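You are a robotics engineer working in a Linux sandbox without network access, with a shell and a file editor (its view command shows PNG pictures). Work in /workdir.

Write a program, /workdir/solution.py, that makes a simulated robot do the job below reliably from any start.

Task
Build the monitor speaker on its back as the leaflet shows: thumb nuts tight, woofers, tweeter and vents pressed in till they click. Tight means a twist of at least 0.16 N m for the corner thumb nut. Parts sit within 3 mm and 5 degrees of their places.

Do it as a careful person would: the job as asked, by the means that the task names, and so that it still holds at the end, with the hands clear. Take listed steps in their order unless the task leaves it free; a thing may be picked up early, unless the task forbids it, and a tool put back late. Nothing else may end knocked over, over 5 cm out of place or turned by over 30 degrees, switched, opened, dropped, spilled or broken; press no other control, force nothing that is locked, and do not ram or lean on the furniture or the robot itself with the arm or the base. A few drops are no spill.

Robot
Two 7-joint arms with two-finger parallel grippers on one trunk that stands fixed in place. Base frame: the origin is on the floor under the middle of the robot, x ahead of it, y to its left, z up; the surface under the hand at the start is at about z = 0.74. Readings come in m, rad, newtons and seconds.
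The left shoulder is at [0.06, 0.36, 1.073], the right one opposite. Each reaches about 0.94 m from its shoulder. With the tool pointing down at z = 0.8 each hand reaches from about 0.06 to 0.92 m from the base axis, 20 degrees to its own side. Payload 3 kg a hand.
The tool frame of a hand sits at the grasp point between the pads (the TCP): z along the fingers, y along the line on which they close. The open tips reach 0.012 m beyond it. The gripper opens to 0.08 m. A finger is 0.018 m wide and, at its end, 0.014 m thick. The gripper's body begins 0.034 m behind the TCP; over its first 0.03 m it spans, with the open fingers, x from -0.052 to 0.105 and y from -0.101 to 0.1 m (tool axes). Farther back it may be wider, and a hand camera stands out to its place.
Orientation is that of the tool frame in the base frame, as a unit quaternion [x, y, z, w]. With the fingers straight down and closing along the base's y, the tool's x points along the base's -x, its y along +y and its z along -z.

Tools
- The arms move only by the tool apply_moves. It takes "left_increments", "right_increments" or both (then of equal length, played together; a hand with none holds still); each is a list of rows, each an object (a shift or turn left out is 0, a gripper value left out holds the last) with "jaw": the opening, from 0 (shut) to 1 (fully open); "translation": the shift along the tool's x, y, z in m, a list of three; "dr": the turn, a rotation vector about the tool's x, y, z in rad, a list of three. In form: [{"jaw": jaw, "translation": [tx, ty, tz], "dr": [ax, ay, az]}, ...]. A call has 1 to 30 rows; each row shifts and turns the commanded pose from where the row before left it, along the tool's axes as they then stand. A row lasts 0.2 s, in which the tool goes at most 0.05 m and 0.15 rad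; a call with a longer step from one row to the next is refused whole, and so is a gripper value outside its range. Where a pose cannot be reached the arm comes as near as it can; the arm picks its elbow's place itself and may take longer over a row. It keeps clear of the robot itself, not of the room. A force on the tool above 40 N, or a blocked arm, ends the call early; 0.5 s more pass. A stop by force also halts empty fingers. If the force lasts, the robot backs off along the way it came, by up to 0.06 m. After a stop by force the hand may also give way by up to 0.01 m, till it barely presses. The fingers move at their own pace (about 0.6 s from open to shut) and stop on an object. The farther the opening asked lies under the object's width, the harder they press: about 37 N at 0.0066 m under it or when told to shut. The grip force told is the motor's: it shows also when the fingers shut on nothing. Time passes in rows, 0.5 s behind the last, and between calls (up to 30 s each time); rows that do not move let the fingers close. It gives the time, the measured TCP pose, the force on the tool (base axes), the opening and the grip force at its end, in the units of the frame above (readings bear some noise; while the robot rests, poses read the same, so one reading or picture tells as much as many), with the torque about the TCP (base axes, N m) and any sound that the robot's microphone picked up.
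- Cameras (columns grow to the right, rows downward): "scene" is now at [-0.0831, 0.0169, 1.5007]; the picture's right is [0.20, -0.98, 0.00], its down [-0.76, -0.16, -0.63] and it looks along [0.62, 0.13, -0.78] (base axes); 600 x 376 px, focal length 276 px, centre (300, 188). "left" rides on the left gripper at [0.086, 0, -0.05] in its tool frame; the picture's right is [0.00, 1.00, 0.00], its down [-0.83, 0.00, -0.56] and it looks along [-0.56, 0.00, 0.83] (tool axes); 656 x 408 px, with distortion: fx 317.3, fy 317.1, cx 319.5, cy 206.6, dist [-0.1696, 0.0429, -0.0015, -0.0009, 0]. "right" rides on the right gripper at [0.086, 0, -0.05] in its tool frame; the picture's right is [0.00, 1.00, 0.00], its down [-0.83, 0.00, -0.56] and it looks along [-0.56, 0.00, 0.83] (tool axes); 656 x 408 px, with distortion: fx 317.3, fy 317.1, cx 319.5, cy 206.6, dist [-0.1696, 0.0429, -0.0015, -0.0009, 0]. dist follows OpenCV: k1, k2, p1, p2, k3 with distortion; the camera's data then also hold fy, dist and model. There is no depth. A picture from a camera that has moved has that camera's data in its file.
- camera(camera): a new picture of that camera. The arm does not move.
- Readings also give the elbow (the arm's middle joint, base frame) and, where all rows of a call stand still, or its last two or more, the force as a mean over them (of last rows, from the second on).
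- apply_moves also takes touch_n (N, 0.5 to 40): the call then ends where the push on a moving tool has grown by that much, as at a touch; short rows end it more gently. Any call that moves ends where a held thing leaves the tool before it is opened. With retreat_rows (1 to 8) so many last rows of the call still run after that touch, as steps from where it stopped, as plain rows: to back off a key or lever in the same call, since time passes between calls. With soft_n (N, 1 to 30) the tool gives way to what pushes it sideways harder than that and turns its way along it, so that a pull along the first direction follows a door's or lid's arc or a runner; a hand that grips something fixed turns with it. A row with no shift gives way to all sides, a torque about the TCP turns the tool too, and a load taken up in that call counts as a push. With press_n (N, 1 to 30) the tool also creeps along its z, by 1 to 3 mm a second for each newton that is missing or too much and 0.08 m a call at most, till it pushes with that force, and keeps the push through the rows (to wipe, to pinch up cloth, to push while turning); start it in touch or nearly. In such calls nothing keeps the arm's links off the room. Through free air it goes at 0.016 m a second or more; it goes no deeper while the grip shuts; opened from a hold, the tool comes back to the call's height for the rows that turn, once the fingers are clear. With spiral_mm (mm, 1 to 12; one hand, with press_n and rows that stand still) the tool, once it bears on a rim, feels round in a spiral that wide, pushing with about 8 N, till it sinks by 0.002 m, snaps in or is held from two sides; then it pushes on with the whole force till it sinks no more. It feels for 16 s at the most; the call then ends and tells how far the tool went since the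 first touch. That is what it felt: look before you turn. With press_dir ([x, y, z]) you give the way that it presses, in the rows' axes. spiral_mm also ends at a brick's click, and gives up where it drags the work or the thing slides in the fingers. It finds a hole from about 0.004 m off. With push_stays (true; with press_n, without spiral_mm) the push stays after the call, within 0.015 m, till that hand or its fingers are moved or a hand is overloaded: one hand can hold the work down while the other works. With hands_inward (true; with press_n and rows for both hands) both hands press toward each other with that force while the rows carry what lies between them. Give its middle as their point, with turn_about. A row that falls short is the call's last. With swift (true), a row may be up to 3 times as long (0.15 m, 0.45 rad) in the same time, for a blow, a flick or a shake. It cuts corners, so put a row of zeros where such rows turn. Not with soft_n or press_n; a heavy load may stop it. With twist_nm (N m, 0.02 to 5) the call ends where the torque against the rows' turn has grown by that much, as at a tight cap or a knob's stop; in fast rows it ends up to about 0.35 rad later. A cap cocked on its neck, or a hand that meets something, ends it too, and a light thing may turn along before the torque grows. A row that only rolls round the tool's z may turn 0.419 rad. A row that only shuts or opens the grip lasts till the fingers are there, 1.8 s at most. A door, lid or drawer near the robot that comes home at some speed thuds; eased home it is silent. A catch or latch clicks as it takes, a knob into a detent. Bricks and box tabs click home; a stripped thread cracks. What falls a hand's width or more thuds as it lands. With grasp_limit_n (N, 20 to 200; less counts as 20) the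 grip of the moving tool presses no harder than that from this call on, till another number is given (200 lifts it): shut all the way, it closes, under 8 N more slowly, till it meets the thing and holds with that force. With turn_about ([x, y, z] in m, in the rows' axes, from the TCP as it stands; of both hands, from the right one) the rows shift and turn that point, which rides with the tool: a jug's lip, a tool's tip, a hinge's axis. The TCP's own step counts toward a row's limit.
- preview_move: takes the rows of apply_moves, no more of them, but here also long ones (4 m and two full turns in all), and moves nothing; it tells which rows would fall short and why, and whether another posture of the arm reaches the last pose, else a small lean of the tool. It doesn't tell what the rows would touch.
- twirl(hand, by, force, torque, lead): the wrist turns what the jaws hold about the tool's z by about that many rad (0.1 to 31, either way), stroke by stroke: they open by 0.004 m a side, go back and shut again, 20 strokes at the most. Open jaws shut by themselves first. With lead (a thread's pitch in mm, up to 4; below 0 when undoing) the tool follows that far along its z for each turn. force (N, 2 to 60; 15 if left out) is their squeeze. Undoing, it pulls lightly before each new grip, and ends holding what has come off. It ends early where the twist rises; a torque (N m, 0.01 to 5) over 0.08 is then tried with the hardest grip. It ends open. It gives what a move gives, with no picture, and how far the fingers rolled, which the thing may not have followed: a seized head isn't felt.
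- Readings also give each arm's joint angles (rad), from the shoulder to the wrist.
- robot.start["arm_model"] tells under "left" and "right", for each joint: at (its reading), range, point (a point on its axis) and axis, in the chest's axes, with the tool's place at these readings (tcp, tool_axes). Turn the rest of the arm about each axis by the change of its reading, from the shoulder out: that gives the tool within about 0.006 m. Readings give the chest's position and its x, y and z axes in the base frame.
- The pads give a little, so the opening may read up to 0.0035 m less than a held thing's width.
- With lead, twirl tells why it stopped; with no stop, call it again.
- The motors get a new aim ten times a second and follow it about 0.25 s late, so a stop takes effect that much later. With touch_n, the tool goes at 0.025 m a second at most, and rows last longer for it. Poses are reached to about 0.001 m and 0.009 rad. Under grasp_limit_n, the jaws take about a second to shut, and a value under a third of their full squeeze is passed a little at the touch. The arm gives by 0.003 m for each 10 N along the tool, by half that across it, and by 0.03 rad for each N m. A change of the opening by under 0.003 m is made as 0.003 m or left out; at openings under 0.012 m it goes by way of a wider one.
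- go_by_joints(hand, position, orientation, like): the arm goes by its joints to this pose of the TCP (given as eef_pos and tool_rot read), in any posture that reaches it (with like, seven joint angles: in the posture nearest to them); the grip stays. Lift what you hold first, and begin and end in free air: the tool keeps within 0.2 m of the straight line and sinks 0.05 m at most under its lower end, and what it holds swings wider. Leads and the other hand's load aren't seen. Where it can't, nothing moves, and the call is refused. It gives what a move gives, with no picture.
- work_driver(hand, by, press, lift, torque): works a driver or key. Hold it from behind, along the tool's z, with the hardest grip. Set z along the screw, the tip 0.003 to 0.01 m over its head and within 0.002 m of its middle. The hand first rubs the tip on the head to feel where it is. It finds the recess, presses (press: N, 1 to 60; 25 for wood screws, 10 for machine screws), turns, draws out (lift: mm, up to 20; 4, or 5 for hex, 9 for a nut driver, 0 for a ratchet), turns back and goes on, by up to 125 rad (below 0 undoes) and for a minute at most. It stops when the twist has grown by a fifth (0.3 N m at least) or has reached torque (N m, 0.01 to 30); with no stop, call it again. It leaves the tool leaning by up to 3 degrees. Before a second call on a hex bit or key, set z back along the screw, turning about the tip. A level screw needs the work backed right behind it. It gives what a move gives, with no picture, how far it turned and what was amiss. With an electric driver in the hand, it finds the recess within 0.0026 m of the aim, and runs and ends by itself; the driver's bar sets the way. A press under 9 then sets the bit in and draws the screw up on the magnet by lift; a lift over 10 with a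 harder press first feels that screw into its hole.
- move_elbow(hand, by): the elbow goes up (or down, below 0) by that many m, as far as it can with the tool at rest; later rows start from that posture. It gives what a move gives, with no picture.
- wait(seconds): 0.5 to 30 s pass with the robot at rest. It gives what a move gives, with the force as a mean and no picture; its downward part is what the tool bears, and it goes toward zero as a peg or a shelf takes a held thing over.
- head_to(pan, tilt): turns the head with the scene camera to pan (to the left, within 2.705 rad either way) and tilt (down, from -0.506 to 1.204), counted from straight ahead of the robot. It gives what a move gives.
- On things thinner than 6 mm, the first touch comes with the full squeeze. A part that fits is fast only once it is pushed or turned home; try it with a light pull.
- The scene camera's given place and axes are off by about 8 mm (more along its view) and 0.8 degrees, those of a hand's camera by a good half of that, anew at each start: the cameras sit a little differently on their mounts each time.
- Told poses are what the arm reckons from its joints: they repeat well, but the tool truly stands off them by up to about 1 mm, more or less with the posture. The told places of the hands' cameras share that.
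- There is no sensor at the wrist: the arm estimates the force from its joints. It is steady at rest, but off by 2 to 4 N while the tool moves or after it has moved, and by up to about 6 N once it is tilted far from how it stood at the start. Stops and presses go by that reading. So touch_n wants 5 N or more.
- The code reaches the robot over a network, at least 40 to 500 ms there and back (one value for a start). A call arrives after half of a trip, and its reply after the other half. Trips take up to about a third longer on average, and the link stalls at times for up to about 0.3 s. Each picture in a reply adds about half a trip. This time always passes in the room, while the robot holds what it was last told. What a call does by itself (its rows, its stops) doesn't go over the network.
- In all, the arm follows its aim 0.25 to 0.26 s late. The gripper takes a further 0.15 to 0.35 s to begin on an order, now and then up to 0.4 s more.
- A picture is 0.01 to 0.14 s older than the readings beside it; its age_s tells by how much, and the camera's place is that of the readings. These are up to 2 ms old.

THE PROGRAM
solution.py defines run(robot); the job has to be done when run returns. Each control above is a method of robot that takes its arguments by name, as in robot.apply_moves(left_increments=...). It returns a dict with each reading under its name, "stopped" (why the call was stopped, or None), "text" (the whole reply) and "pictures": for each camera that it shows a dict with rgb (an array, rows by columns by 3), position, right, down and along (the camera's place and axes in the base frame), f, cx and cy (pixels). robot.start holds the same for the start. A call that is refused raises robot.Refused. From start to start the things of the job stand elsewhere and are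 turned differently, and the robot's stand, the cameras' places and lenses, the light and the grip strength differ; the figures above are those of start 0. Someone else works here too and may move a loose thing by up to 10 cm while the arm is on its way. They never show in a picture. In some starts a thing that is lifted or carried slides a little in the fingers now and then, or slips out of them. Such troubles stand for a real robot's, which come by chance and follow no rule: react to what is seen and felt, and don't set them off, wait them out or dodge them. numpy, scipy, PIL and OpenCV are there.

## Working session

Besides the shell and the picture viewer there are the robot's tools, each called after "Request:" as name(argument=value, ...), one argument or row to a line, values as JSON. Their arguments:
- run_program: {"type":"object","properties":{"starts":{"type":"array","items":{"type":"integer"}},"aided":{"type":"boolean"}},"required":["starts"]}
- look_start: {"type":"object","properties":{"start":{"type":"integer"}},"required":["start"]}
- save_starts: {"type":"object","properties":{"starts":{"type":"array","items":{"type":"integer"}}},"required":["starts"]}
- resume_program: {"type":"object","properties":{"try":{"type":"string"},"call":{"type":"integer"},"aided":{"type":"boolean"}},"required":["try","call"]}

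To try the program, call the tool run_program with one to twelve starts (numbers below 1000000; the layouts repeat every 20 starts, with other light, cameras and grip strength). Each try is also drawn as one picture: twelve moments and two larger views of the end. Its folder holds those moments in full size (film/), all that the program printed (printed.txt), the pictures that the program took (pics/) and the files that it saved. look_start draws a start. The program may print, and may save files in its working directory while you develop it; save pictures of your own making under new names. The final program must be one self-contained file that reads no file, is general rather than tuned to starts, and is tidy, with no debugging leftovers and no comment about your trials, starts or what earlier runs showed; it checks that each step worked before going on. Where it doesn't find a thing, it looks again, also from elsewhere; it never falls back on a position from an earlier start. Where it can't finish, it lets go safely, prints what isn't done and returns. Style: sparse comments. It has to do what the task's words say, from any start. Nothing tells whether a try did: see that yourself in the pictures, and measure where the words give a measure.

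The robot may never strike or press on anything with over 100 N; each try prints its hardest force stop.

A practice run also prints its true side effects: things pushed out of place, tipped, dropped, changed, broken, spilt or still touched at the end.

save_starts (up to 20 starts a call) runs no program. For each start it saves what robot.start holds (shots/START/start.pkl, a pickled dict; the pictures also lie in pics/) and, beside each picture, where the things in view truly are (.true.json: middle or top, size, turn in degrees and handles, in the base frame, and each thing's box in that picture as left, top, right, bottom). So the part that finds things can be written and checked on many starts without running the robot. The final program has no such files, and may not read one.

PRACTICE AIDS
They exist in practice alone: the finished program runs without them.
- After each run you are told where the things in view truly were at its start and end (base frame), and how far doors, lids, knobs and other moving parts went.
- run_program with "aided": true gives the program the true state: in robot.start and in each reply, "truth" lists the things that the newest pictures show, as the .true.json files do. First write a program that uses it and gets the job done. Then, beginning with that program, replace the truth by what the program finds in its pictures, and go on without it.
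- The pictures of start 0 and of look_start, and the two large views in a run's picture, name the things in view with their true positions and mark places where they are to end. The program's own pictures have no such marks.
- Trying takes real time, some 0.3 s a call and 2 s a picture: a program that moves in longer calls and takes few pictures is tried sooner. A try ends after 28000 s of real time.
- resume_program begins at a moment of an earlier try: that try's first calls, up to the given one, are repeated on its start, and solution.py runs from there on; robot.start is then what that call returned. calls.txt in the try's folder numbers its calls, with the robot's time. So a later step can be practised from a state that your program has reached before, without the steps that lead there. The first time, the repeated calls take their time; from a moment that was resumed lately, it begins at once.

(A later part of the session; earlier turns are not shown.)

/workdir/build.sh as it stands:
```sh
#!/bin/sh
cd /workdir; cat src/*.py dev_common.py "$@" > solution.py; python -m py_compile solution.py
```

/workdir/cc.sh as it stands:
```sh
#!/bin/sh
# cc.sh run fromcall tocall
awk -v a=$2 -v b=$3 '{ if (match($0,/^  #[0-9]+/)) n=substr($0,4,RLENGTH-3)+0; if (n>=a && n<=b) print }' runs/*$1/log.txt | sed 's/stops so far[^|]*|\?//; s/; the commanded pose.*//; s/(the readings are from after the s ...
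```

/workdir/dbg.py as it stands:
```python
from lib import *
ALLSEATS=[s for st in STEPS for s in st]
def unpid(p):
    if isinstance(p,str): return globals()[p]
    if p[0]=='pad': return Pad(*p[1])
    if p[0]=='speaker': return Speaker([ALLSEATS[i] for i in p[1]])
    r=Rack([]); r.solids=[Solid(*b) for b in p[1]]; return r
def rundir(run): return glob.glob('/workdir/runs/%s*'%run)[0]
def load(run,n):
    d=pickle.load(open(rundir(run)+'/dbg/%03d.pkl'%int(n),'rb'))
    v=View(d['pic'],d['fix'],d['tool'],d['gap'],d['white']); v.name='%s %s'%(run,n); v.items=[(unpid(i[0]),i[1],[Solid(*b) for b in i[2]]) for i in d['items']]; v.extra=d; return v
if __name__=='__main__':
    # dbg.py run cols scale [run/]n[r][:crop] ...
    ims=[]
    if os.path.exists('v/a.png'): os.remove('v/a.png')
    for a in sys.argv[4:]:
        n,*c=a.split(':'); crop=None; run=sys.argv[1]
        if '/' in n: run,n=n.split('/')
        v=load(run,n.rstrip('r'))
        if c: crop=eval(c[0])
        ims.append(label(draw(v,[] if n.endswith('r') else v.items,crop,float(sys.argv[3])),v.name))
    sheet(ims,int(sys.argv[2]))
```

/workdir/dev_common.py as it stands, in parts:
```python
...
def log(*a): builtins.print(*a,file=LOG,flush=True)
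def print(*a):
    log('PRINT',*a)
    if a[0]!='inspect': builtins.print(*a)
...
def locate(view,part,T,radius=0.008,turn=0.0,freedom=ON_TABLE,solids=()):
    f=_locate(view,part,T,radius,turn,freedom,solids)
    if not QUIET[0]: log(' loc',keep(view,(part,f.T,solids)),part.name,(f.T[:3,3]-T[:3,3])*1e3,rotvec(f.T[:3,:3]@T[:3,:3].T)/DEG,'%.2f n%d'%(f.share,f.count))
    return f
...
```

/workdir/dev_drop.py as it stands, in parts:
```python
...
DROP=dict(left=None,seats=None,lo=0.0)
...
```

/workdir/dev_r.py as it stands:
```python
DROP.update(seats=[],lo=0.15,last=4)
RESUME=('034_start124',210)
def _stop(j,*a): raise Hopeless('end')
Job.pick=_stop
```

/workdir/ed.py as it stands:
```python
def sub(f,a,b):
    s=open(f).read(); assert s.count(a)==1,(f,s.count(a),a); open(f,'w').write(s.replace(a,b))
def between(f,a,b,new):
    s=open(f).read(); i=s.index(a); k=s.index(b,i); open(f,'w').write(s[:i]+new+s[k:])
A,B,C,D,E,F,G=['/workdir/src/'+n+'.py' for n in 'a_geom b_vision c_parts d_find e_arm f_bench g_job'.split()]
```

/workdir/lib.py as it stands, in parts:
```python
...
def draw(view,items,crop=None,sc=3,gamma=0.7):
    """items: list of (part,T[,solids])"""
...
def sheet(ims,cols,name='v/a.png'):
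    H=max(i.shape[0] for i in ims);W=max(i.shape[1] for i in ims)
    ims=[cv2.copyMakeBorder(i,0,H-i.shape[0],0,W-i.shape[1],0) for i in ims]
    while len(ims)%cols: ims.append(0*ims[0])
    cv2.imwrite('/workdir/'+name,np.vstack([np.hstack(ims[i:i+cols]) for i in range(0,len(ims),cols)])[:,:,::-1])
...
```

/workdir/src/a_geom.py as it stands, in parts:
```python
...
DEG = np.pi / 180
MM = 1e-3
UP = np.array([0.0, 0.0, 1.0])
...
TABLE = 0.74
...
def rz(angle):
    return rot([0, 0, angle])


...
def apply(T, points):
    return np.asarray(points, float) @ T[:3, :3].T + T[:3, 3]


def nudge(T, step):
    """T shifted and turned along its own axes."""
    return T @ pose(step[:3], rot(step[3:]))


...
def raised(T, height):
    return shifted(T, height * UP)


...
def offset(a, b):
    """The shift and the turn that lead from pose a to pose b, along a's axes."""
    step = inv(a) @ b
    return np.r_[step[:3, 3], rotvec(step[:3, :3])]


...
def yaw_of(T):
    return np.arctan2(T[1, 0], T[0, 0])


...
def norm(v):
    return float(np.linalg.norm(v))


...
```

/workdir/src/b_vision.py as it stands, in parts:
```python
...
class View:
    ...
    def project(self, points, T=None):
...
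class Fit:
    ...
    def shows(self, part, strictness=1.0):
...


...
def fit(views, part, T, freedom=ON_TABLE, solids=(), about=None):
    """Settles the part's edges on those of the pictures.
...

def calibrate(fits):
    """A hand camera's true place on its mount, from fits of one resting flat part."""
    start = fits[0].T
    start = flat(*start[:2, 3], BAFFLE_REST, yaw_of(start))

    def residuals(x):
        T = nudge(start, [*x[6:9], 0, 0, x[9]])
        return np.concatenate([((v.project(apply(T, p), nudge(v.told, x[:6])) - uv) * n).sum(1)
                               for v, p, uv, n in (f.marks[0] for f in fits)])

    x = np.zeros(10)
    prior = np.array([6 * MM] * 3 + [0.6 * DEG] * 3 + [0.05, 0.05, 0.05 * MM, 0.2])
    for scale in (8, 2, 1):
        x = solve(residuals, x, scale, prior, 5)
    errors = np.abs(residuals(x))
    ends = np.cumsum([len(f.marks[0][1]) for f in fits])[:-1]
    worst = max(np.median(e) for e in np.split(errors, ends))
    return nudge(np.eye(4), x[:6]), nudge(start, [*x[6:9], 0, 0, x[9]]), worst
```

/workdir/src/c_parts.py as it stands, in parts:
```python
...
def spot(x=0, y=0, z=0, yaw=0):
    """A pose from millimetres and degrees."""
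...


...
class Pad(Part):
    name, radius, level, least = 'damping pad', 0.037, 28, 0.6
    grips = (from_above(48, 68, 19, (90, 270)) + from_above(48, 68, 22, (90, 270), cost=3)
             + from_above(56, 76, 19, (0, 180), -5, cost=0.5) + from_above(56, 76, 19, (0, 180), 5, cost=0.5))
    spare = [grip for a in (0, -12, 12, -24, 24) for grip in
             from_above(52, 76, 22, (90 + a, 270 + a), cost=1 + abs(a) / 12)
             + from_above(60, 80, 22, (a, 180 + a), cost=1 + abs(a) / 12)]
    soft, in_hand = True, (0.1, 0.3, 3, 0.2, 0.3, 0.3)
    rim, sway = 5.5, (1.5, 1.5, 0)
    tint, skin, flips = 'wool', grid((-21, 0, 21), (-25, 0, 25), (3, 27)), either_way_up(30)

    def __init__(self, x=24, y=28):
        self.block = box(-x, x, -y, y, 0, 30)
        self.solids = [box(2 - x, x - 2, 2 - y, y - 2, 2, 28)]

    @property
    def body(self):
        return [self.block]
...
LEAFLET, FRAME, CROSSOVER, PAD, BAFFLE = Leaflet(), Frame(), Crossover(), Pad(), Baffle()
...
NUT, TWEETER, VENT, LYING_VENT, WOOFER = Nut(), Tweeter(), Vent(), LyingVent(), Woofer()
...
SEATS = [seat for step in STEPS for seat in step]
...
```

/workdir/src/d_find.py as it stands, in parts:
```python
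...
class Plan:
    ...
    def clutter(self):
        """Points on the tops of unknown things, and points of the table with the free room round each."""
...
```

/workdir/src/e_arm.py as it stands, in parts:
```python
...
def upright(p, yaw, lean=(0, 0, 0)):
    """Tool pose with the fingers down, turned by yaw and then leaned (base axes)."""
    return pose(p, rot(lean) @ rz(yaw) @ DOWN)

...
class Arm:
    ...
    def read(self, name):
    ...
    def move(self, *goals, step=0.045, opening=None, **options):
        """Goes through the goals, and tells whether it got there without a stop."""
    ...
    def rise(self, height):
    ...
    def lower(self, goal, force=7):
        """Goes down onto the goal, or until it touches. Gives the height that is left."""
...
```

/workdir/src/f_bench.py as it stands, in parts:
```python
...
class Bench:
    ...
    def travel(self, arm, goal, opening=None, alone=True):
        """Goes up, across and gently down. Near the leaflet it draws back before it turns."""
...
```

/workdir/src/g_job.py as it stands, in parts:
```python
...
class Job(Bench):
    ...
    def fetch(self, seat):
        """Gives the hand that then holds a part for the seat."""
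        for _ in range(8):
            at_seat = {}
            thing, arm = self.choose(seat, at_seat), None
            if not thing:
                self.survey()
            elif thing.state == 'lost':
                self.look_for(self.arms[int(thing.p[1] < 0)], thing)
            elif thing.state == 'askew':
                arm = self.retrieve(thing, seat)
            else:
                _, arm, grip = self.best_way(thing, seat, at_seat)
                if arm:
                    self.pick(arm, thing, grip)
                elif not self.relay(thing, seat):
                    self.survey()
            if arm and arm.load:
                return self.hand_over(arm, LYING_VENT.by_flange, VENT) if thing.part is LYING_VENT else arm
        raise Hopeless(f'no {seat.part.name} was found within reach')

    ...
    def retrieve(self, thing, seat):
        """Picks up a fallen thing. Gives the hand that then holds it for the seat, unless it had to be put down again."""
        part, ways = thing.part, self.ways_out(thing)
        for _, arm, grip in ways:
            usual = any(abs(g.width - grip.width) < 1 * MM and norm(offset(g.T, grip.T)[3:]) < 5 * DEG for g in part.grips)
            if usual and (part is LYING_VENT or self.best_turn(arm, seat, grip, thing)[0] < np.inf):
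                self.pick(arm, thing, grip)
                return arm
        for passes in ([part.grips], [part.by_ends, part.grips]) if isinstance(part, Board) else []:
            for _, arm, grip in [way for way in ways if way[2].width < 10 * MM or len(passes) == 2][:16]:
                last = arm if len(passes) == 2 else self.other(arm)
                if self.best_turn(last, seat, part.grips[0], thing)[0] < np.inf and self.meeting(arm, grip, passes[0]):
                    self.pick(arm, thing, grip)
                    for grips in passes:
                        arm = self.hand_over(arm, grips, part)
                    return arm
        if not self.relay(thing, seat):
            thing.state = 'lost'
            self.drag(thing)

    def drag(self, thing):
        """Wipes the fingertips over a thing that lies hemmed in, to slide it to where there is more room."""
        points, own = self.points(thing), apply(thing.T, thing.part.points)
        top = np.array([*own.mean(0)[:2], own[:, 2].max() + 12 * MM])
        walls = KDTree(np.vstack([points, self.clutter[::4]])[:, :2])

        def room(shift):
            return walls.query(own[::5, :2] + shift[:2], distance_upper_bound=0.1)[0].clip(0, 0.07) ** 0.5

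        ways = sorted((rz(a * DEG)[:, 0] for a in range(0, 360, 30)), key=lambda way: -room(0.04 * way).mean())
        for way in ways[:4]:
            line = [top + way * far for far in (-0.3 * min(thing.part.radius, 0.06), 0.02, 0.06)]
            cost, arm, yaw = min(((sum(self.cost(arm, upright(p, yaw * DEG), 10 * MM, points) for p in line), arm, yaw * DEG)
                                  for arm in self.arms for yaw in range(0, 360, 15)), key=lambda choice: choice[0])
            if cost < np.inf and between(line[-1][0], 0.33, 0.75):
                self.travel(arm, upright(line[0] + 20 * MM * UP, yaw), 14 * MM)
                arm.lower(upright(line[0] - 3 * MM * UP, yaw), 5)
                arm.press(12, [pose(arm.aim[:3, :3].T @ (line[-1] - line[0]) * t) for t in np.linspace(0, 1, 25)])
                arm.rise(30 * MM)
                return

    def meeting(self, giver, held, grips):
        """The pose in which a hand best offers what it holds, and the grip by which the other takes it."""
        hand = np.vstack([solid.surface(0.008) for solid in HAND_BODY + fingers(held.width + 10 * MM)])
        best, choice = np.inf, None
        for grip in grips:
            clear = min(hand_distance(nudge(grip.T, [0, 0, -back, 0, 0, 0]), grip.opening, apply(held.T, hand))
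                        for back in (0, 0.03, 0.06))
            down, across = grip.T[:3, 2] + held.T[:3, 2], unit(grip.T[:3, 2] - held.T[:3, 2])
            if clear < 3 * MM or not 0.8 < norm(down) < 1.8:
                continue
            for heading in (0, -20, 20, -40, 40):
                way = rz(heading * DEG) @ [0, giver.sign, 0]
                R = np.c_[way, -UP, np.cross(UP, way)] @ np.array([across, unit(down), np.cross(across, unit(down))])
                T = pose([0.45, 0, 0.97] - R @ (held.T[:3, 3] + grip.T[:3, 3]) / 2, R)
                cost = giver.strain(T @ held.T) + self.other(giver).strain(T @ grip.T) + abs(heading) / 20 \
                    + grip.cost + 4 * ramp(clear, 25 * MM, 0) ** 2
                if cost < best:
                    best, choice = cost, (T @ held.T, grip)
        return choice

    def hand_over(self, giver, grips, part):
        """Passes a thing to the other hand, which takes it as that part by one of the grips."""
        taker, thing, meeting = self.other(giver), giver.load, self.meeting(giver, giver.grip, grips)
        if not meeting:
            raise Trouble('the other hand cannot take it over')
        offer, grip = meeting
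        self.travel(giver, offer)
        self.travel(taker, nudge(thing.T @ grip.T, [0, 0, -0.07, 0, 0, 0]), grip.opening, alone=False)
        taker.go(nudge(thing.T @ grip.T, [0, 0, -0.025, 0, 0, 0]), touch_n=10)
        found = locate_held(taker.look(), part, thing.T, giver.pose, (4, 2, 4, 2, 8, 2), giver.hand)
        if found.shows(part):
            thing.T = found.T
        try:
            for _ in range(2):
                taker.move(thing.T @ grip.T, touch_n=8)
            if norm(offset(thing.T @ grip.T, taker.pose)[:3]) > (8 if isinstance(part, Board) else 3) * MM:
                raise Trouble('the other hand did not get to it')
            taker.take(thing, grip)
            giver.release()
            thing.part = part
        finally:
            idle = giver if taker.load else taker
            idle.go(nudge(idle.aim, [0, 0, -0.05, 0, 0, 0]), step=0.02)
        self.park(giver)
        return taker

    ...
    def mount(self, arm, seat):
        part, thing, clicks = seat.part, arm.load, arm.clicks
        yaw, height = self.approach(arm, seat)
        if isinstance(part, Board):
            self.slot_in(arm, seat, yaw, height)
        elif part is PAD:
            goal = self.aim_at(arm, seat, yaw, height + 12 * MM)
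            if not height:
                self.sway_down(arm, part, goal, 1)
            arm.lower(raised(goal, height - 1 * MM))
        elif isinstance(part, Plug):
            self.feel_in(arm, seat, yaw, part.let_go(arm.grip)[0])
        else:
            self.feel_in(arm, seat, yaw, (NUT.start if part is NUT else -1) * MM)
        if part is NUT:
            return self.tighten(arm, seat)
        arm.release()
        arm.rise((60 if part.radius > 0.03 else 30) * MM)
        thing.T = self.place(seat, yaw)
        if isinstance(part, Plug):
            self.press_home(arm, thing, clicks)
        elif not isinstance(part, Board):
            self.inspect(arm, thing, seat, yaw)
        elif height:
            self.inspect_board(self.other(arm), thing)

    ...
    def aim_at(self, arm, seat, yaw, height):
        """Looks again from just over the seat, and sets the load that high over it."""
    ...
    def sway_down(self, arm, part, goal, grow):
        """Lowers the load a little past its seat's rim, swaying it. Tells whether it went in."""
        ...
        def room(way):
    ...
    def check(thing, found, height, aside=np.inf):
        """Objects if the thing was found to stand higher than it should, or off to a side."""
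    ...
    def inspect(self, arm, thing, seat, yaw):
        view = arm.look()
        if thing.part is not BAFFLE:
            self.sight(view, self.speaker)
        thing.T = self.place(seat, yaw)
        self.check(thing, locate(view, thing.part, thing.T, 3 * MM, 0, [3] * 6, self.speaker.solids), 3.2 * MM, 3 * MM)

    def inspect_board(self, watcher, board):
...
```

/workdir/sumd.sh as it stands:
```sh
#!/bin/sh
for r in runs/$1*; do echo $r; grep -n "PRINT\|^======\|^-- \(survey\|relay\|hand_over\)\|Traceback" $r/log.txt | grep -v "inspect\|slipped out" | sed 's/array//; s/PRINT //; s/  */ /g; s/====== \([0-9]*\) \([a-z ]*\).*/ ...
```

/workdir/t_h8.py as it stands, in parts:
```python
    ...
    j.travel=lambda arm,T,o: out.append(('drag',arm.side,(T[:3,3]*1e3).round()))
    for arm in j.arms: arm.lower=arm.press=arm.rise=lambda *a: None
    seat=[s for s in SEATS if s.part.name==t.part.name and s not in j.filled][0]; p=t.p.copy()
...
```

```bash
cd /workdir && python - <<'E'
from ed import *
sub(G,'''        self.check(thing, locate(view, thing.part, thing.T, 3 * MM, 0, [3] * 6, self.speaker.solids), 3.2 * MM, 3 * MM)
''','''        self.check(thing, locate_seated(view, thing.part, thing.T, self.speaker.solids), 3.2 * MM, 3 * MM)
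''')
sub(B,'''def calibrate(fits):''','''def locate_seated(view, part, T, solids):
    """Finds a part at its seat T. It counts as riding on the seat's rim only where that fits clearly better."""
    level = locate(view, part, T, 3 * MM, 0, [3] * 6, solids)
    ways = [rz(a * DEG)[:, 0] for a in range(0, 360, 45)]
    poses = [nudge(T, [*(2.5 * way + 0.55 * part.rim * UP) * MM, *np.cross(way, UP) * 0.7 * part.rim * MM / part.radius])
             for way in ways] + [raised(T, 0.9 * part.rim * MM)]
    riding = max((fit([view], part, T, [3] * 6, solids) for T in poses), key=lambda found: found.count)
    return riding if riding.count > 1.2 * level.count else level


def calibrate(fits):''')
E
cat > t_i1.py <<'E'
from dbg import *
import re
from multiprocessing import Pool
def one(a):
    run,n=a; v=load(run,n); part,T0,sol=v.items[-1]
    if part is BAFFLE: return None
    sp,S,_=v.items[-2]; P=min((S@s.T@spot(yaw=y) for s in SEATS if s.part is part for y in (0,180)),key=lambda P:norm(offset(P,T0)))
    f=locate_seated(v,part,P,sol); off=offset(P,f.T); lift=(apply(f.T,part.points)-apply(P,part.points))[:,2].max()
    return part.name[:4],round(f.share,2),round(lift*1e3,1),round(norm(off[:2])*1e3,1),run.replace('_start','_'),n,norm(offset(f.T,T0)[:3])>0.0007
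J=[(f.split('/')[1],int(m)) for f in sorted(glob.glob('runs/02[4-9]*/log.txt')+glob.glob('runs/03*/log.txt')) for m in re.findall(r' loc (\d+) [^\n]*\nPRINT inspect (?:damp|cross)',open(f).read())]
with Pool(2) as P: R=P.map(one,J)
for r in R:
    if r[2]>2 or r[-1] or r[1]<0.62: print(*r)
E
OMP_NUM_THREADS=1 python t_i1.py
```

```text
damp 0.96 6.2 2.7 024_112 24 False
damp 1.0 6.0 1.7 024_113 33 False
damp 1.0 6.4 3.4 024_113 37 True
damp 0.99 6.5 3.2 024_118 31 True
cros 0.61 0.8 0.6 027_121 22 False
cros 0.71 2.7 0.5 027_123 20 False
damp 1.0 5.2 2.4 027_123 30 False
damp 1.0 5.7 2.0 029_123 14 False
damp 1.0 5.6 1.4 029_123 29 False
damp 1.0 5.5 2.7 029_123 43 False
damp 1.0 5.6 2.2 029_123 53 False
cros 0.72 2.1 0.3 032_129 27 False
damp 1.0 6.1 4.5 034_124 24 True
```

```bash
cd /workdir && python - <<'E'
from ed import *
between(G,'''    def drag(self, thing):''','''    def meeting(self''','''    def shove(self, thing):
        """Pushes a thing that lies hemmed in on the table some way toward where there is more room."""
        own, points, pushes = apply(thing.T, thing.part.points), self.points(thing), []
        walls = KDTree(np.vstack([points, self.clutter[::4]])[:, :2])
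        for way, across in (rz(a * DEG).T[:2] for a in range(0, 360, 15)):
            for side in np.linspace((own @ across).min() + 8 * MM, (own @ across).max() - 8 * MM, 5):
                strip = own[np.abs(own @ across - side) < 8 * MM]
                before, after = (walls.query(strip[:, :2] + far * way[:2])[0].clip(0, 0.07) ** 0.5 for far in (0, 0.04))
                touch = [*(side * across + (strip @ way).min() * way)[:2], TABLE + 14 * MM]
                pushes.append((after.mean() - before.mean(), touch - 0.022 * way, touch + 0.03 * way))
        for gain, start, end in sorted(pushes, key=lambda push: -push[0]):
            if gain > 0 and walls.query(start[:2])[0] > 12 * MM and between(end[0], 0.3, 0.78):
                cost, yaw, arm = min(((self.cost(arm, upright(start, yaw), 0, np.vstack([own, points]))
                                       + self.cost(arm, upright(end, yaw), 0, points), yaw, arm)
                                      for arm in self.arms for yaw in np.arange(0, 360, 20) * DEG), key=lambda way: way[0])
                if cost < np.inf:
                    self.travel(arm, upright(start + 20 * MM * UP, yaw), 1 * MM)
                    if arm.lower(upright(start, yaw)) < 2.5 * MM:
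                        arm.move(upright(end, yaw), touch_n=12)
                    return arm.rise(30 * MM)

''')
sub(G,'self.drag(thing)','self.shove(thing)')
sub(G,'''            goal = self.aim_at(arm, seat, yaw, height + 12 * MM)
            if not height:
                self.sway_down(arm, part, goal, 1)
            arm.lower(raised(goal, height - 1 * MM))
''','''            arm.lower(raised(self.aim_at(arm, seat, yaw, height + 12 * MM), height - 1 * MM))
''')
sub(C,"    rim, sway = 5.5, (1.5, 1.5, 0)\n    tint, skin, flips = 'wool'","    rim, tint, skin, flips = 5.5, 'wool'")
sub(G,"        if found.shows(part):\n            thing.T = found.T\n            if lift","        if found.shows(part, 0.85):\n            thing.T = found.T\n            if lift")
E
sed -i 's/for arm in j.arms: arm.lower=arm.press=arm.rise=lambda \*a: None/for arm in j.arms: arm.lower=arm.rise=lambda *a: 0; arm.move=lambda T,**k: out.append((T[:3,3]*1e3).round())/' t_h8.py; ./build.sh dev_drop.py dev_r.py; python t_h8.py 034_start124/210
```

```text
034_start124/210 [('drag', 'left', array([605., 156., 774.])), array([642., 193., 754.])] [0. 0. 0.] 0.6s
```

Request:
resume_program(
  try="034_start124",
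  call=210,
  aided=true,
)

```text
start 124: the program ran to its end; ended at 562 s after 55 calls; force stops 0; side effects: none; picture: runs/037_start124/film.png
truly, at the start (base frame, m): speaker frame middle [0.628, 0.034, 0.792], turned 173.0 degrees; crossover board middle [0.444, -0.211, 0.75], turned -2.0 degrees; damping pad middle [0.698, 0.254, 0.755], turned -166.0 degrees; damping pad middle [0.386, 0.202, 0.755], turned -65.0 degrees; long side board middle [0.565, 0.299, 0.783], turned -94.0 degrees; long side board middle [0.61, 0.297, 0.783], turned -94.0 degrees; short side board middle [0.524, 0.36, 0.783], turned -94.0 degrees; short side board middle [0.516, 0.244, 0.783], turned -94.0 degrees; front baffle middle [0.393, 0.009, 0.758], turned -84.0 degrees; corner thumb nut middle [0.642, -0.368, 0.747], turned 44.0 degrees; corner thumb nut middle [0.732, -0.308, 0.747], turned -84.0 degrees; corner thumb nut middle [0.352, -0.346, 0.747], turned -133.0 degrees; corner thumb nut middle [0.432, -0.353, 0.747], turned 158.0 degrees; tweeter middle [0.369, -0.274, 0.752], turned -126.0 degrees; bass vent middle [0.327, -0.192, 0.751], turned -156.0 degrees; bass vent middle [0.504, -0.089, 0.751], turned -58.0 degrees
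truly, at the end (base frame, m): speaker frame middle [0.628, 0.034, 0.792], turned 173.0 degrees; crossover board middle [0.628, 0.034, 0.764], turned 173.0 degrees; damping pad middle [0.693, 0.026, 0.772], turned -7.0 degrees; damping pad middle [0.566, 0.043, 0.769], turned -7.0 degrees; long side board middle [0.68, 0.273, 0.743], turned -102.0 degrees; long side board middle [0.621, -0.015, 0.789], turned -7.0 degrees; short side board middle [0.523, 0.362, 0.783], turned -92.0 degrees; short side board middle [0.518, 0.246, 0.783], turned -92.0 degrees; front baffle middle [0.393, 0.009, 0.758], turned -84.0 degrees; corner thumb nut middle [0.642, -0.368, 0.747], turned 44.0 degrees; corner thumb nut middle [0.732, -0.308, 0.747], turned -84.0 degrees; corner thumb nut middle [0.352, -0.346, 0.747], turned -133.0 degrees; corner thumb nut middle [0.432, -0.353, 0.747], turned 158.0 degrees; tweeter middle [0.369, -0.274, 0.752], turned -126.0 degrees; bass vent middle [0.327, -0.192, 0.751], turned -156.0 degrees; bass vent middle [0.502, -0.09, 0.751], turned -121.0 degrees
GIVEN UP long side board
```

```bash
cd /workdir && ./sumd.sh 037; ./cc.sh 037_start124 211 217;  ./cc.sh 037_start124 229 236;  ./cc.sh 037_start124 246 253
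```

```text
runs/037_start124
;@210 long side board ;relay;#228 v6 0.87 [676. 304. 743.] tilt 88 (([ 0., -1., -0.]), 90);relay;#246 v6 0.87 [678. 285. 742.] tilt 88 (([ 0., -0., -1.]), 90);relay;#264 v6 0.65 [681. 272. 745.] tilt 83 (([ 1., -1., 2.]), 90);long side board: end;stopped: end;NOT DONE;
 #211 l x14 [605 156 929] 0 [-0 0 0] g0 28N J0.2,-0 
 #212 l x4 touch=12 [605 156 773] 0 [-0 0 1] g0 28N J0.1,-0 
 #213 l x5 touch=7 [606 156 753] 0 [-2 -0 1] g0 28N J0.1,-0 
 #214 l x2 touch=12 [642 194 754] 0 [-2 -1 0] g0 29N J0.1,-0 
 #215 l x3 [642 194 783] 0 [-1 -1 -1] g0 28N J0.1,-0 
-- look_for left long side board
 #216 l x4 [641 193 930] 0 [-1 -0 -0] g0 28N J0.2,-0 
 #217 l x2 [ 620 207 1000] 0 [-1 -0 0] g79 0N J0.2,0 
 #229 l x10 [682 423 931] -99 [-0 -0 1] g0 28N J0.2,-0 
 #230 l x4 touch=12 [682 423 774] -99 [-1 -0 1] g0 28N J0.2,-0 
 #231 l x5 touch=7 [682 423 754] -99 [-0 0 1] g0 28N J0.2,-0 
 #232 l x2 touch=12 [719 387 754] -99 [-1 1 0] g0 28N J0.2,-0 
 #233 l x3 [719 386 784] -99 [-1 0 -0] g0 28N J0.2,-0 
-- look_for left long side board
 #234 l x4 [719 386 930] -99 [-2 -0 -0] g0 28N J0.2,-0 
 #235 l x15 [ 619 242 1000 ] 0 [-3 -0 2] g79 0N J0.1,0 
 #247 l x9 [671 400 930] -99 [-1 -1 0] g0 26N J0.1,-0 
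 #248 l x4 touch=12 [672 400 774] -99 [-1 -0 2] g0 26N J0.1,-0 
 #249 l x5 touch=7 [672 400 754] -99 [-1 0 1] g0 26N J0.1,-0 
 #250 l x2 touch=12 [716 374 754] -99 [-1 0 -0] g0 26N J0.1,-0 
 #251 l x3 [717 374 784] -99 [-1 0 -1] g0 25N J0.1,-0 
-- look_for left long side board
 #252 l x4 [716 374 929] -99 [-2 -1 -1] g0 26N J0.1,-0 
 #253 l x15 [ 619 220 1000 ] 0 [-2 2 0] g80 0N J-0.0,0 
```

```bash
cd /workdir && python - <<'E'
from ed import *
sub(G,"(rz(a * DEG).T[:2] for a in range(0, 360, 15))","(rz(yaw_of(thing.T) + a * DEG).T[:2] for a in range(0, 360, 90))")
sub(G,'''        for _ in range(8):
            at_seat = {}''','''        for _ in range(12):
            at_seat = {}''')
E
python t_h8.py 034_start124/210 037_start124/228 037_start124/246
cat > dev_r.py <<'E'
DROP.update(seats=[7,8,10,12,13,14,15,16],lo=0.15)
E
./build.sh dev_drop.py dev_r.py
```

```text
034_start124/210 [('drag', 'left', array([657., 391., 774.])), array([653., 339., 754.])] [0. 0. 0.] 0.2s
037_start124/228 [('drag', 'left', array([710., 422., 774.])), array([707., 371., 754.])] [0. 0. 0.] 0.2s
037_start124/246 [('drag', 'left', array([633., 171., 774.])), array([641., 222., 754.])] [0. 0. 0.] 0.1s
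```

Request:
run_program(
  starts=[120,123,127,128],
  aided=true,
)

```text
start 120: the program ran to its end; ended at 2343 s after 1075 calls; force stops 0; side effects: none; picture: runs/038_start120/film.png
truly, at the start (base frame, m): speaker frame middle [0.597, 0.145, 0.792], turned -88.0 degrees; crossover board middle [0.411, -0.139, 0.75], turned -90.0 degrees; damping pad middle [0.418, 0.45, 0.755], turned -132.0 degrees; damping pad middle [0.455, 0.349, 0.755], turned -44.0 degrees; long side board middle [0.612, 0.385, 0.783], turned -90.0 degrees; long side board middle [0.657, 0.385, 0.783], turned -90.0 degrees; short side board middle [0.567, 0.443, 0.783], turned -90.0 degrees; short side board middle [0.567, 0.327, 0.783], turned -90.0 degrees; front baffle middle [0.457, 0.13, 0.758], turned -90.0 degrees; corner thumb nut middle [0.552, -0.276, 0.747], turned 38.0 degrees; corner thumb nut middle [0.451, -0.292, 0.747], turned 34.0 degrees; corner thumb nut middle [0.367, 0.045, 0.747], turned 25.0 degrees; corner thumb nut middle [0.43, -0.037, 0.747], turned -29.0 degrees; tweeter middle [0.738, 0.262, 0.752], turned 12.0 degrees; bass vent middle [0.6, -0.017, 0.751], turned -67.0 degrees; bass vent middle [0.622, -0.183, 0.751], turned 139.0 degrees
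truly, at the end (base frame, m): speaker frame middle [0.597, 0.145, 0.792], turned -88.0 degrees; damping pad middle [0.6, 0.084, 0.769], turned -88.0 degrees; long side board middle [0.548, 0.143, 0.789], turned -88.0 degrees; short side board middle [0.601, 0.041, 0.789], turned 3.0 degrees; short side board middle [0.592, 0.249, 0.789], turned 2.0 degrees; front baffle middle [0.596, 0.144, 0.828], turned -88.0 degrees; corner thumb nut middle [0.552, 0.039, 0.84], turned 35.0 degrees; corner thumb nut middle [0.65, 0.043, 0.84], turned 45.0 degrees; corner thumb nut middle [0.641, 0.251, 0.84], turned -103.0 degrees; corner thumb nut middle [0.544, 0.247, 0.84], turned -64.0 degrees; tweeter middle [0.726, 0.202, 0.752], turned 143.0 degrees; bass vent middle [0.632, 0.146, 0.822], turned 77.0 degrees; bass vent middle [0.56, 0.143, 0.822], turned -118.0 degrees; woofer middle [0.594, 0.206, 0.822], turned -2.0 degrees; woofer middle [0.598, 0.082, 0.822], turned 116.0 degrees; top panel middle [0.42, -0.69, 0.758], turned -90.0 degrees
GIVEN UP tweeter

start 123: the program ran to its end; ended at 711 s after 399 calls; force stops 0; side effects: none; picture: runs/038_start123/film.png
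truly, at the start (base frame, m): speaker frame middle [0.634, -0.001, 0.792], turned -4.0 degrees; crossover board middle [0.412, -0.199, 0.75], turned 103.0 degrees; damping pad middle [0.454, 0.179, 0.755], turned -23.0 degrees; damping pad middle [0.62, 0.136, 0.755], turned 25.0 degrees; long side board middle [0.638, 0.3, 0.783], turned -83.0 degrees; long side board middle [0.683, 0.306, 0.783], turned -83.0 degrees; short side board middle [0.586, 0.352, 0.783], turned -83.0 degrees; short side board middle [0.601, 0.237, 0.783], turned -83.0 degrees; front baffle middle [0.434, -0.014, 0.758], turned -89.0 degrees; corner thumb nut middle [0.431, -0.29, 0.747], turned 92.0 degrees; corner thumb nut middle [0.333, -0.009, 0.747], turned -166.0 degrees; corner thumb nut middle [0.65, -0.342, 0.747], turned -86.0 degrees; corner thumb nut middle [0.333, -0.22, 0.747], turned -8.0 degrees; tweeter middle [0.348, -0.296, 0.752], turned -135.0 degrees; bass vent middle [0.322, -0.114, 0.751], turned 168.0 degrees; bass vent middle [0.707, -0.165, 0.751], turned 179.0 degrees
truly, at the end (base frame, m): speaker frame middle [0.634, -0.001, 0.792], turned -4.0 degrees; crossover board middle [0.634, -0.001, 0.764], turned 176.0 degrees; damping pad middle [0.571, 0.003, 0.769], turned -4.0 degrees; damping pad middle [0.697, -0.005, 0.769], turned -4.0 degrees; long side board middle [0.63, -0.05, 0.789], turned -4.0 degrees; long side board middle [0.638, 0.048, 0.789], turned -4.0 degrees; short side board middle [0.738, -0.007, 0.789], turned -94.0 degrees; short side board middle [0.53, 0.006, 0.789], turned -94.0 degrees; front baffle middle [0.486, 0.011, 0.802], turned -62.0 degrees; corner thumb nut middle [0.431, -0.29, 0.747], turned 92.0 degrees; corner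 thumb nut middle [0.333, -0.009, 0.747], turned -166.0 degrees; corner thumb nut middle [0.65, -0.342, 0.747], turned -86.0 degrees; corner thumb nut middle [0.333, -0.22, 0.747], turned -8.0 degrees; tweeter middle [0.348, -0.296, 0.752], turned -135.0 degrees; bass vent middle [0.322, -0.116, 0.751], turned -129.0 degrees; bass vent middle [0.707, -0.165, 0.751], turned 179.0 degrees
GIVEN UP front baffle

start 127: the program ran to its end; ended at 4347 s after 1746 calls; force stops 0; side effects: none; picture: runs/038_start127/film.png
truly, at the start (base frame, m): speaker frame middle [0.677, -0.041, 0.792], turned 121.0 degrees; crossover board middle [0.459, -0.166, 0.75], turned -78.0 degrees; damping pad middle [0.384, 0.273, 0.755], turned -59.0 degrees; damping pad middle [0.522, 0.257, 0.755], turned 23.0 degrees; long side board middle [0.654, 0.221, 0.783], turned -84.0 degrees; long side board middle [0.699, 0.226, 0.783], turned -84.0 degrees; short side board middle [0.604, 0.275, 0.783], turned -84.0 degrees; short side board middle [0.615, 0.159, 0.783], turned -84.0 degrees; front baffle middle [0.462, 0.011, 0.758], turned -105.0 degrees; corner thumb nut middle [0.643, -0.224, 0.747], turned 167.0 degrees; corner thumb nut middle [0.511, -0.262, 0.747], turned 31.0 degrees; corner thumb nut middle [0.479, -0.324, 0.747], turned 6.0 degrees; corner thumb nut middle [0.685, -0.384, 0.747], turned 155.0 degrees; tweeter middle [0.585, -0.214, 0.752], turned 62.0 degrees; bass vent middle [0.517, -0.468, 0.751], turned 98.0 degrees; bass vent middle [0.392, -0.269, 0.751], turned -48.0 degrees
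truly, at the end (base frame, m): speaker frame middle [0.676, -0.042, 0.792], turned 118.0 degrees; long side board middle [0.718, -0.019, 0.789], turned -62.0 degrees; long side board middle [0.632, -0.066, 0.789], turned -62.0 degrees; short side board middle [0.627, 0.049, 0.789], turned -152.0 degrees; short side board middle [0.724, -0.134, 0.789], turned -152.0 degrees; front baffle middle [0.676, -0.042, 0.828], turned 118.0 degrees; corner thumb nut middle [0.583, 0.026, 0.84], turned -147.0 degrees; corner thumb nut middle [0.682, -0.157, 0.84], turned 11.0 degrees; corner thumb nut middle [0.768, -0.111, 0.84], turned -51.0 degrees; tweeter middle [0.676, -0.042, 0.829], turned 58.0 degrees; bass vent middle [0.652, -0.054, 0.845], turned -128.0 degrees; bass vent middle [0.708, -0.025, 0.822], turned -15.0 degrees; woofer middle [0.705, -0.097, 0.822], turned 101.0 degrees; woofer middle [0.647, 0.013, 0.822], turned -34.0 degrees; green knob middle [0.447, -0.505, 0.748], turned 90.0 degrees; black piano key middle [0.493, -0.613, 0.752], turned -90.0 degrees
GIVEN UP thumb nut
GIVEN UP bass vent

start 128: the program ran to its end; ended at 2342 s after 1113 calls; force stops 0; side effects: none; picture: runs/038_start128/film.png
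truly, at the start (base frame, m): speaker frame middle [0.563, 0.127, 0.792], turned -166.0 degrees; crossover board middle [0.524, -0.066, 0.75], turned -179.0 degrees; damping pad middle [0.359, 0.433, 0.755], turned 179.0 degrees; damping pad middle [0.378, 0.328, 0.755], turned 46.0 degrees; long side board middle [0.531, 0.339, 0.783], turned -88.0 degrees; long side board middle [0.576, 0.341, 0.783], turned -88.0 degrees; short side board middle [0.484, 0.395, 0.783], turned -88.0 degrees; short side board middle [0.489, 0.279, 0.783], turned -88.0 degrees; front baffle middle [0.359, 0.12, 0.758], turned -89.0 degrees; corner thumb nut middle [0.621, -0.162, 0.747], turned 175.0 degrees; corner thumb nut middle [0.366, -0.205, 0.747], turned 90.0 degrees; corner thumb nut middle [0.295, -0.239, 0.747], turned 127.0 degrees; corner thumb nut middle [0.455, -0.067, 0.747], turned -123.0 degrees; tweeter middle [0.567, -0.288, 0.752], turned 178.0 degrees; bass vent middle [0.546, -0.154, 0.751], turned -74.0 degrees; bass vent middle [0.473, -0.334, 0.751], turned 177.0 degrees
truly, at the end (base frame, m): speaker frame middle [0.561, 0.134, 0.792], turned -163.0 degrees; crossover board middle [0.562, 0.134, 0.764], turned -163.0 degrees; damping pad middle [0.503, 0.116, 0.769], turned -163.0 degrees; damping pad middle [0.622, 0.151, 0.769], turned 17.0 degrees; long side board middle [0.548, 0.181, 0.789], turned 17.0 degrees; short side board middle [0.661, 0.164, 0.789], turned -74.0 degrees; short side board middle [0.462, 0.104, 0.789], turned -73.0 degrees; front baffle middle [0.56, 0.134, 0.828], turned -163.0 degrees; corner thumb nut middle [0.621, -0.162, 0.747], turned 175.0 degrees; corner thumb nut middle [0.675, 0.117, 0.84], turned 121.0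 degrees; corner thumb nut middle [0.648, 0.152, 0.84], turned -167.0 degrees; corner thumb nut middle [0.646, 0.211, 0.84], turned -149.0 degrees; tweeter middle [0.567, -0.288, 0.752], turned 178.0 degrees; bass vent middle [0.546, -0.154, 0.751], turned -74.0 degrees; bass vent middle [0.473, -0.334, 0.751], turned 177.0 degrees; woofer middle [0.689, -0.189, 0.759], turned -13.0 degrees
GIVEN UP thumb nut
```

```bash
cd /workdir; ./sumd.sh 038 | sed 's/ tilt / t/g; s/[][()]//g; s/\.,//g; s/\. / /g; s/corner //g; s/thumb nut: //g;s/front baffle: //g; s/bass vent: //g' | grep "drop\|runs\|#" | cut -c1-420
```

```text
runs/038_start120
@269 front baffle ;drop
@310 thumb nut ;drop;#346 v6 0.62 651 44 846 t2 1 1 0 0
@394 thumb nut ;drop
@575 tweeter ;drop;#608 v6 0.68 777 203 753 t178 0 0 1 180;relay;#626 v6 0.64 752 188 753 t177 None;relay;#638 v6 0.67 752 188 753 t178 None;relay;#657 v6 0.63 729 153 753 t178 0 1 1 180;relay;#675 v6 0.65 744 195 753 t177 -0 1 1 180;relay;#694 v6 0.65 723 159 753 t178 -0 0 1 180;relay;tweeter: no tweeter was found within reach
@699 bass vent ;relay;relay;hand_over;drop;relay;hand_over
@847 bass vent ;hand_over;drop;#893 v6 0.51 555 148 848 t23 -0 1 -0 24
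@927 woofer ;drop;#957 v6 0.52 647 11 770 t96 None;relay
@1010 woofer ;drop;#1038 v6 0.74 619 81 859 t0 None;NOT DONE;
runs/038_start123
@261 front baffle ;drop;#290 v6 0.68 486 11 802 t44  0 -0 -0 44;relay;#309 v6 0.64 486 11 802 t44  0 0 -0 44;relay;#321 v6 0.61 486 11 802 t44  0 0 -0 44;relay;#333 v6 0.62 486 11 802 t136  0 0 -0 44;relay;#345 v6 0.62 486 11 802 t44 0 0 0 44;relay;#357 v6 0.07 744 -72 912 t143 258 -83 110 44;survey;#377 v8 0.03  850 -537 870 t28  364 -548 68 44;#397 v6 0.64 487 11 802 t44 1 0 0 44;no front baffle was found within re
runs/038_start127
@263 front baffle ;drop
@305 thumb nut ;drop
@415 thumb nut ;drop;#444 v6 0.17 734 139 760 t61  66 153 -6 82;survey;#465 v8 0.21 580 25 786 t74 -105 183 -54 0;#481 v6 0.08 581 26 840 t11 -104 184 0 0;survey;#500 v8 0.18 581 32 806 t87 -104 190 -34 0;#514 v6 0.10 580 27 845 t1 -105 185 5 0;survey;#532 v8 0.22 583 27 781 t85 -102 185 -59 0;#549 v6 0.11 581 27 839 t9 -104 185 -1 0;survey;#570 v8 0.21 582 27 773 t61 -103 185 -67 0;#585 v6 0.10 580 27 841 t15 -105 1
@901 tweeter ;drop;#926 v6 0.38 663 -62 844 t1 -0 2 -1 0;survey;#947 v8 0.11 610 -27 765 t133 -53 37 -80 0;#961 v6 0.37 663 -61 844 t9  0 3 -1 0;survey;#983 v8 0.27 661 -61 845 t2 -2 3 0 0;#996 v6 0.41 663 -62 844 t1  0 2 -1 0
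@1027 bass vent ;hand_over;the other hand did not get to it;hand_over;drop;#1092 v6 0.53 727 -70 844 t83  0 2 -0 82;hand_over
@1132 bass vent ;hand_over;drop;#1181 v6 0.27 652 -52 845 t57 -0 1 -1 57;survey;#1205 v8 0.11  667 -135 751 t80  15 -82 -95 57;#1219 v6 0.30 652 -52 846 t57 -0 1 -0 57;survey;#1244 v8 0.00  824 -522 832 t82  172 -469 -14 57;#1258 v6 0.30 652 -52 846 t57 -0 1 -0 57;survey;#1278 v8 0.02  813 -519 787 t109  161 -466 -59 57;#1292 v6 0.31 652 -52 845 t57 -0 1 -1 57;survey;#1313 v8 0.00 855 196 866 t59 147 221 44 0;#1326 v
@1593 woofer ;drop;relay
@1664 woofer ;drop;#1690 v6 0.53  642 -150 757 t1 -64 -53 -65 0;relay;NOT DONE;
runs/038_start128
@351 front baffle ;drop
@387 thumb nut ;drop;#413 v5 0.14 452 144 841 t12 -209 -3 1 180;survey;#434 v8 0.10 591 385 764 t62 -70 238 -76 180;#446 v5 0.34 662 149 840 t22 1 2 0 180;survey;#463 v8 0.12 437 162 811 t73 -224 15 -29 180;#475 v5 0.27 662 147 842 t32  1 -0 2 180;survey
@609 thumb nut ;#627 v6 0.26  700 -572 749 t78  79 -410 2 0;survey;#665 v6 0.44  699 -569 756 t61  78 -407 9 0;relay;the fingers missed the thumb nut;#687 v6 0.34  741 -569 763 t58  120 -407 16 0;survey;#709 v8 0.09 435 162 812 t25 -213 10 -28 180;#720 v6 0.18  582 -460 771 t85  -39 -298 24 0;survey;#745 v8 0.19 470 46 810 t66 -178 -106 -30 180;#762 v6 0.10 452 48 838 t90 -196 -104 -2 180;survey;#782 v8 0.09 586 345 
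```

```bash
cd /workdir && python t_h6.py 038_start123/290 038_start120/608 038_start127/1181; python t_h3.py 110 038_start128/446 038_start127/1181 038_start127/926; python - <<'E'
import cv2
im=cv2.imread('/workdir/v/a.png'); cv2.imwrite('/workdir/v/a.png',cv2.resize(im,None,fx=0.75,fy=0.75,interpolation=cv2.INTER_AREA))
E
```

```text
038_start123/290 front baffle 8 0.1s
   7.2 right w26 [26. -7. 10.] grip lean 6 slant 0 tool tilt 39
   7.2 left w26 [26. -7. 10.] grip lean 6 slant 0 tool tilt 39
   7.6 left w26 [26. -7. 10.] grip lean 6 slant 0 tool tilt 39
   7.7 right w26 [26. -7. 10.] grip lean 6 slant 0 tool tilt 39
038_start120/608 tweeter 23 0.4s
   2.9 left w36 [ 0.  0. 11.] grip lean 2 slant 0 tool tilt 0
   2.9 left w36 [ 0.  0. 11.] grip lean 2 slant 0 tool tilt 0
   3.0 left w36 [ 0.  0. 11.] grip lean 2 slant 0 tool tilt 1
   3.1 left w36 [ 0.  0. 11.] grip lean 1 slant 0 tool tilt 1
038_start127/1181 bass vent 56 1.2s
   2.7 right w16 [-9. -0. 11.] grip lean 57 slant 0 tool tilt 1
   3.4 right w16 [-13.  -0.  14.] grip lean 57 slant 0 tool tilt 1
   3.6 left w16 [-9. -0. 11.] grip lean 57 slant 0 tool tilt 1
   3.7 right w16 [-9. -0. 11.] grip lean 72 slant 0 tool tilt 15
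038_start128/446 0.2872182759884666 (3.8317254696488945, np.float64(36.10681010440679))
038_start127/1181 0.27878631130266 (1.0137211241983315, np.float64(0.10418598588503158))
038_start127/926 0.3829826616761302 (2.1102413637021296, np.float64(1.9266760053755976))
```

View /workdir/v/a.png

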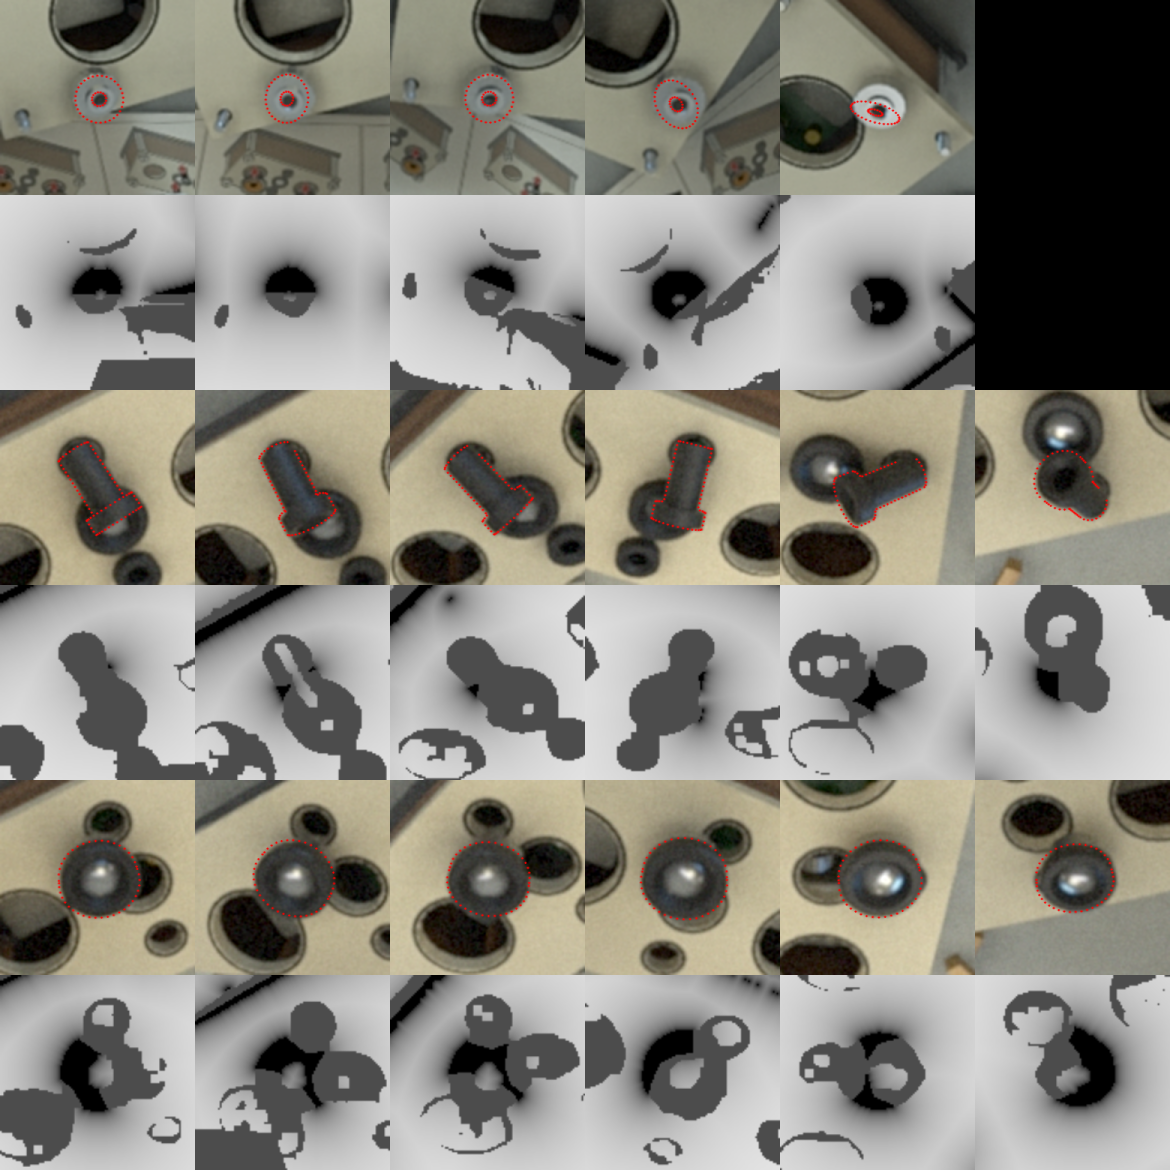

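```bash
cd /workdir && python - <<'E'
from dbg import *
for r in ('038_start120','038_start127','038_start128'):
    seen={}
    for f in sorted(glob.glob('runs/%s/hunts/*.pkl'%r),key=lambda f:int(f.split('/')[-1][:-4])):
        d=pickle.load(open(f,'rb'))
        for t in d['truth']:
            if 'nut' in t['name']: seen[tuple(np.round(t['centre'],2))]=(f.split('/')[-1][:-4],np.round(np.array(t['centre'])*1e3).tolist(),t['tilt'])
    print(r,list(seen.values()))
print(t if 'nut' in t['name'] else '')
d=pickle.load(open('runs/038_start128/hunts/446.pkl','rb')); print(d['views'])
ims=[]
v=load('038_start128',d['views'][-1]); c=v.project([0.661,0.147,0.84]).astype(int); ims.append(draw(v,[],(c[0]-35,c[1]-35,c[0]+35,c[1]+35),5))
import re
L=open('runs/038_start120/log.txt').read()
for n in re.findall(r' held (\d+) thumb nut',L)[:2]+re.findall(r' loc (\d+) thumb nut',L)[:1]:
    v=load('038_start120',n); T=[i for i in v.items if i[0] is NUT][-1][1]; c=v.project(T[:3,3]+[0,0,0.006]).astype(int); s=60; ims.append(draw(v,[],(c[0]-s,c[1]-s,c[0]+s,c[1]+s),350/120))
sheet(ims,4)
E
```

```text
038_start120 [('346', [552.0, -276.0, 747.0], 0), ('346', [650.0, 43.0, 846.0], 0), ('346', [367.0, 45.0, 747.0], 0), ('346', [430.0, -37.0, 747.0], 0)]
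038_start127 [('847', [643.0, -224.0, 747.0], 0), ('847', [685.0, -158.0, 840.0], 0), ('761', [770.0, -110.0, 840.0], 0), ('444', [668.0, -14.0, 766.0], 82)]
038_start128 [('1109', [621.0, -162.0, 747.0], 0), ('475', [366.0, -205.0, 747.0], 0), ('475', [661.0, 147.0, 840.0], 180), ('475', [455.0, -67.0, 747.0], 0), ('1109', [675.0, 117.0, 840.0], 0), ('1109', [648.0, 152.0, 840.0], 180), ('1109', [646.0, 211.0, 840.0], 0)]
{'name': 'corner thumb nut', 'centre': [0.646, 0.211, 0.84], 'size': [0.022, 0.022, 0.014], 'yaw': -149.0, 'tilt': 0, 'foot_top_z': [0.833, 0.847]}
[99, 100, 101, 102, 103]
```

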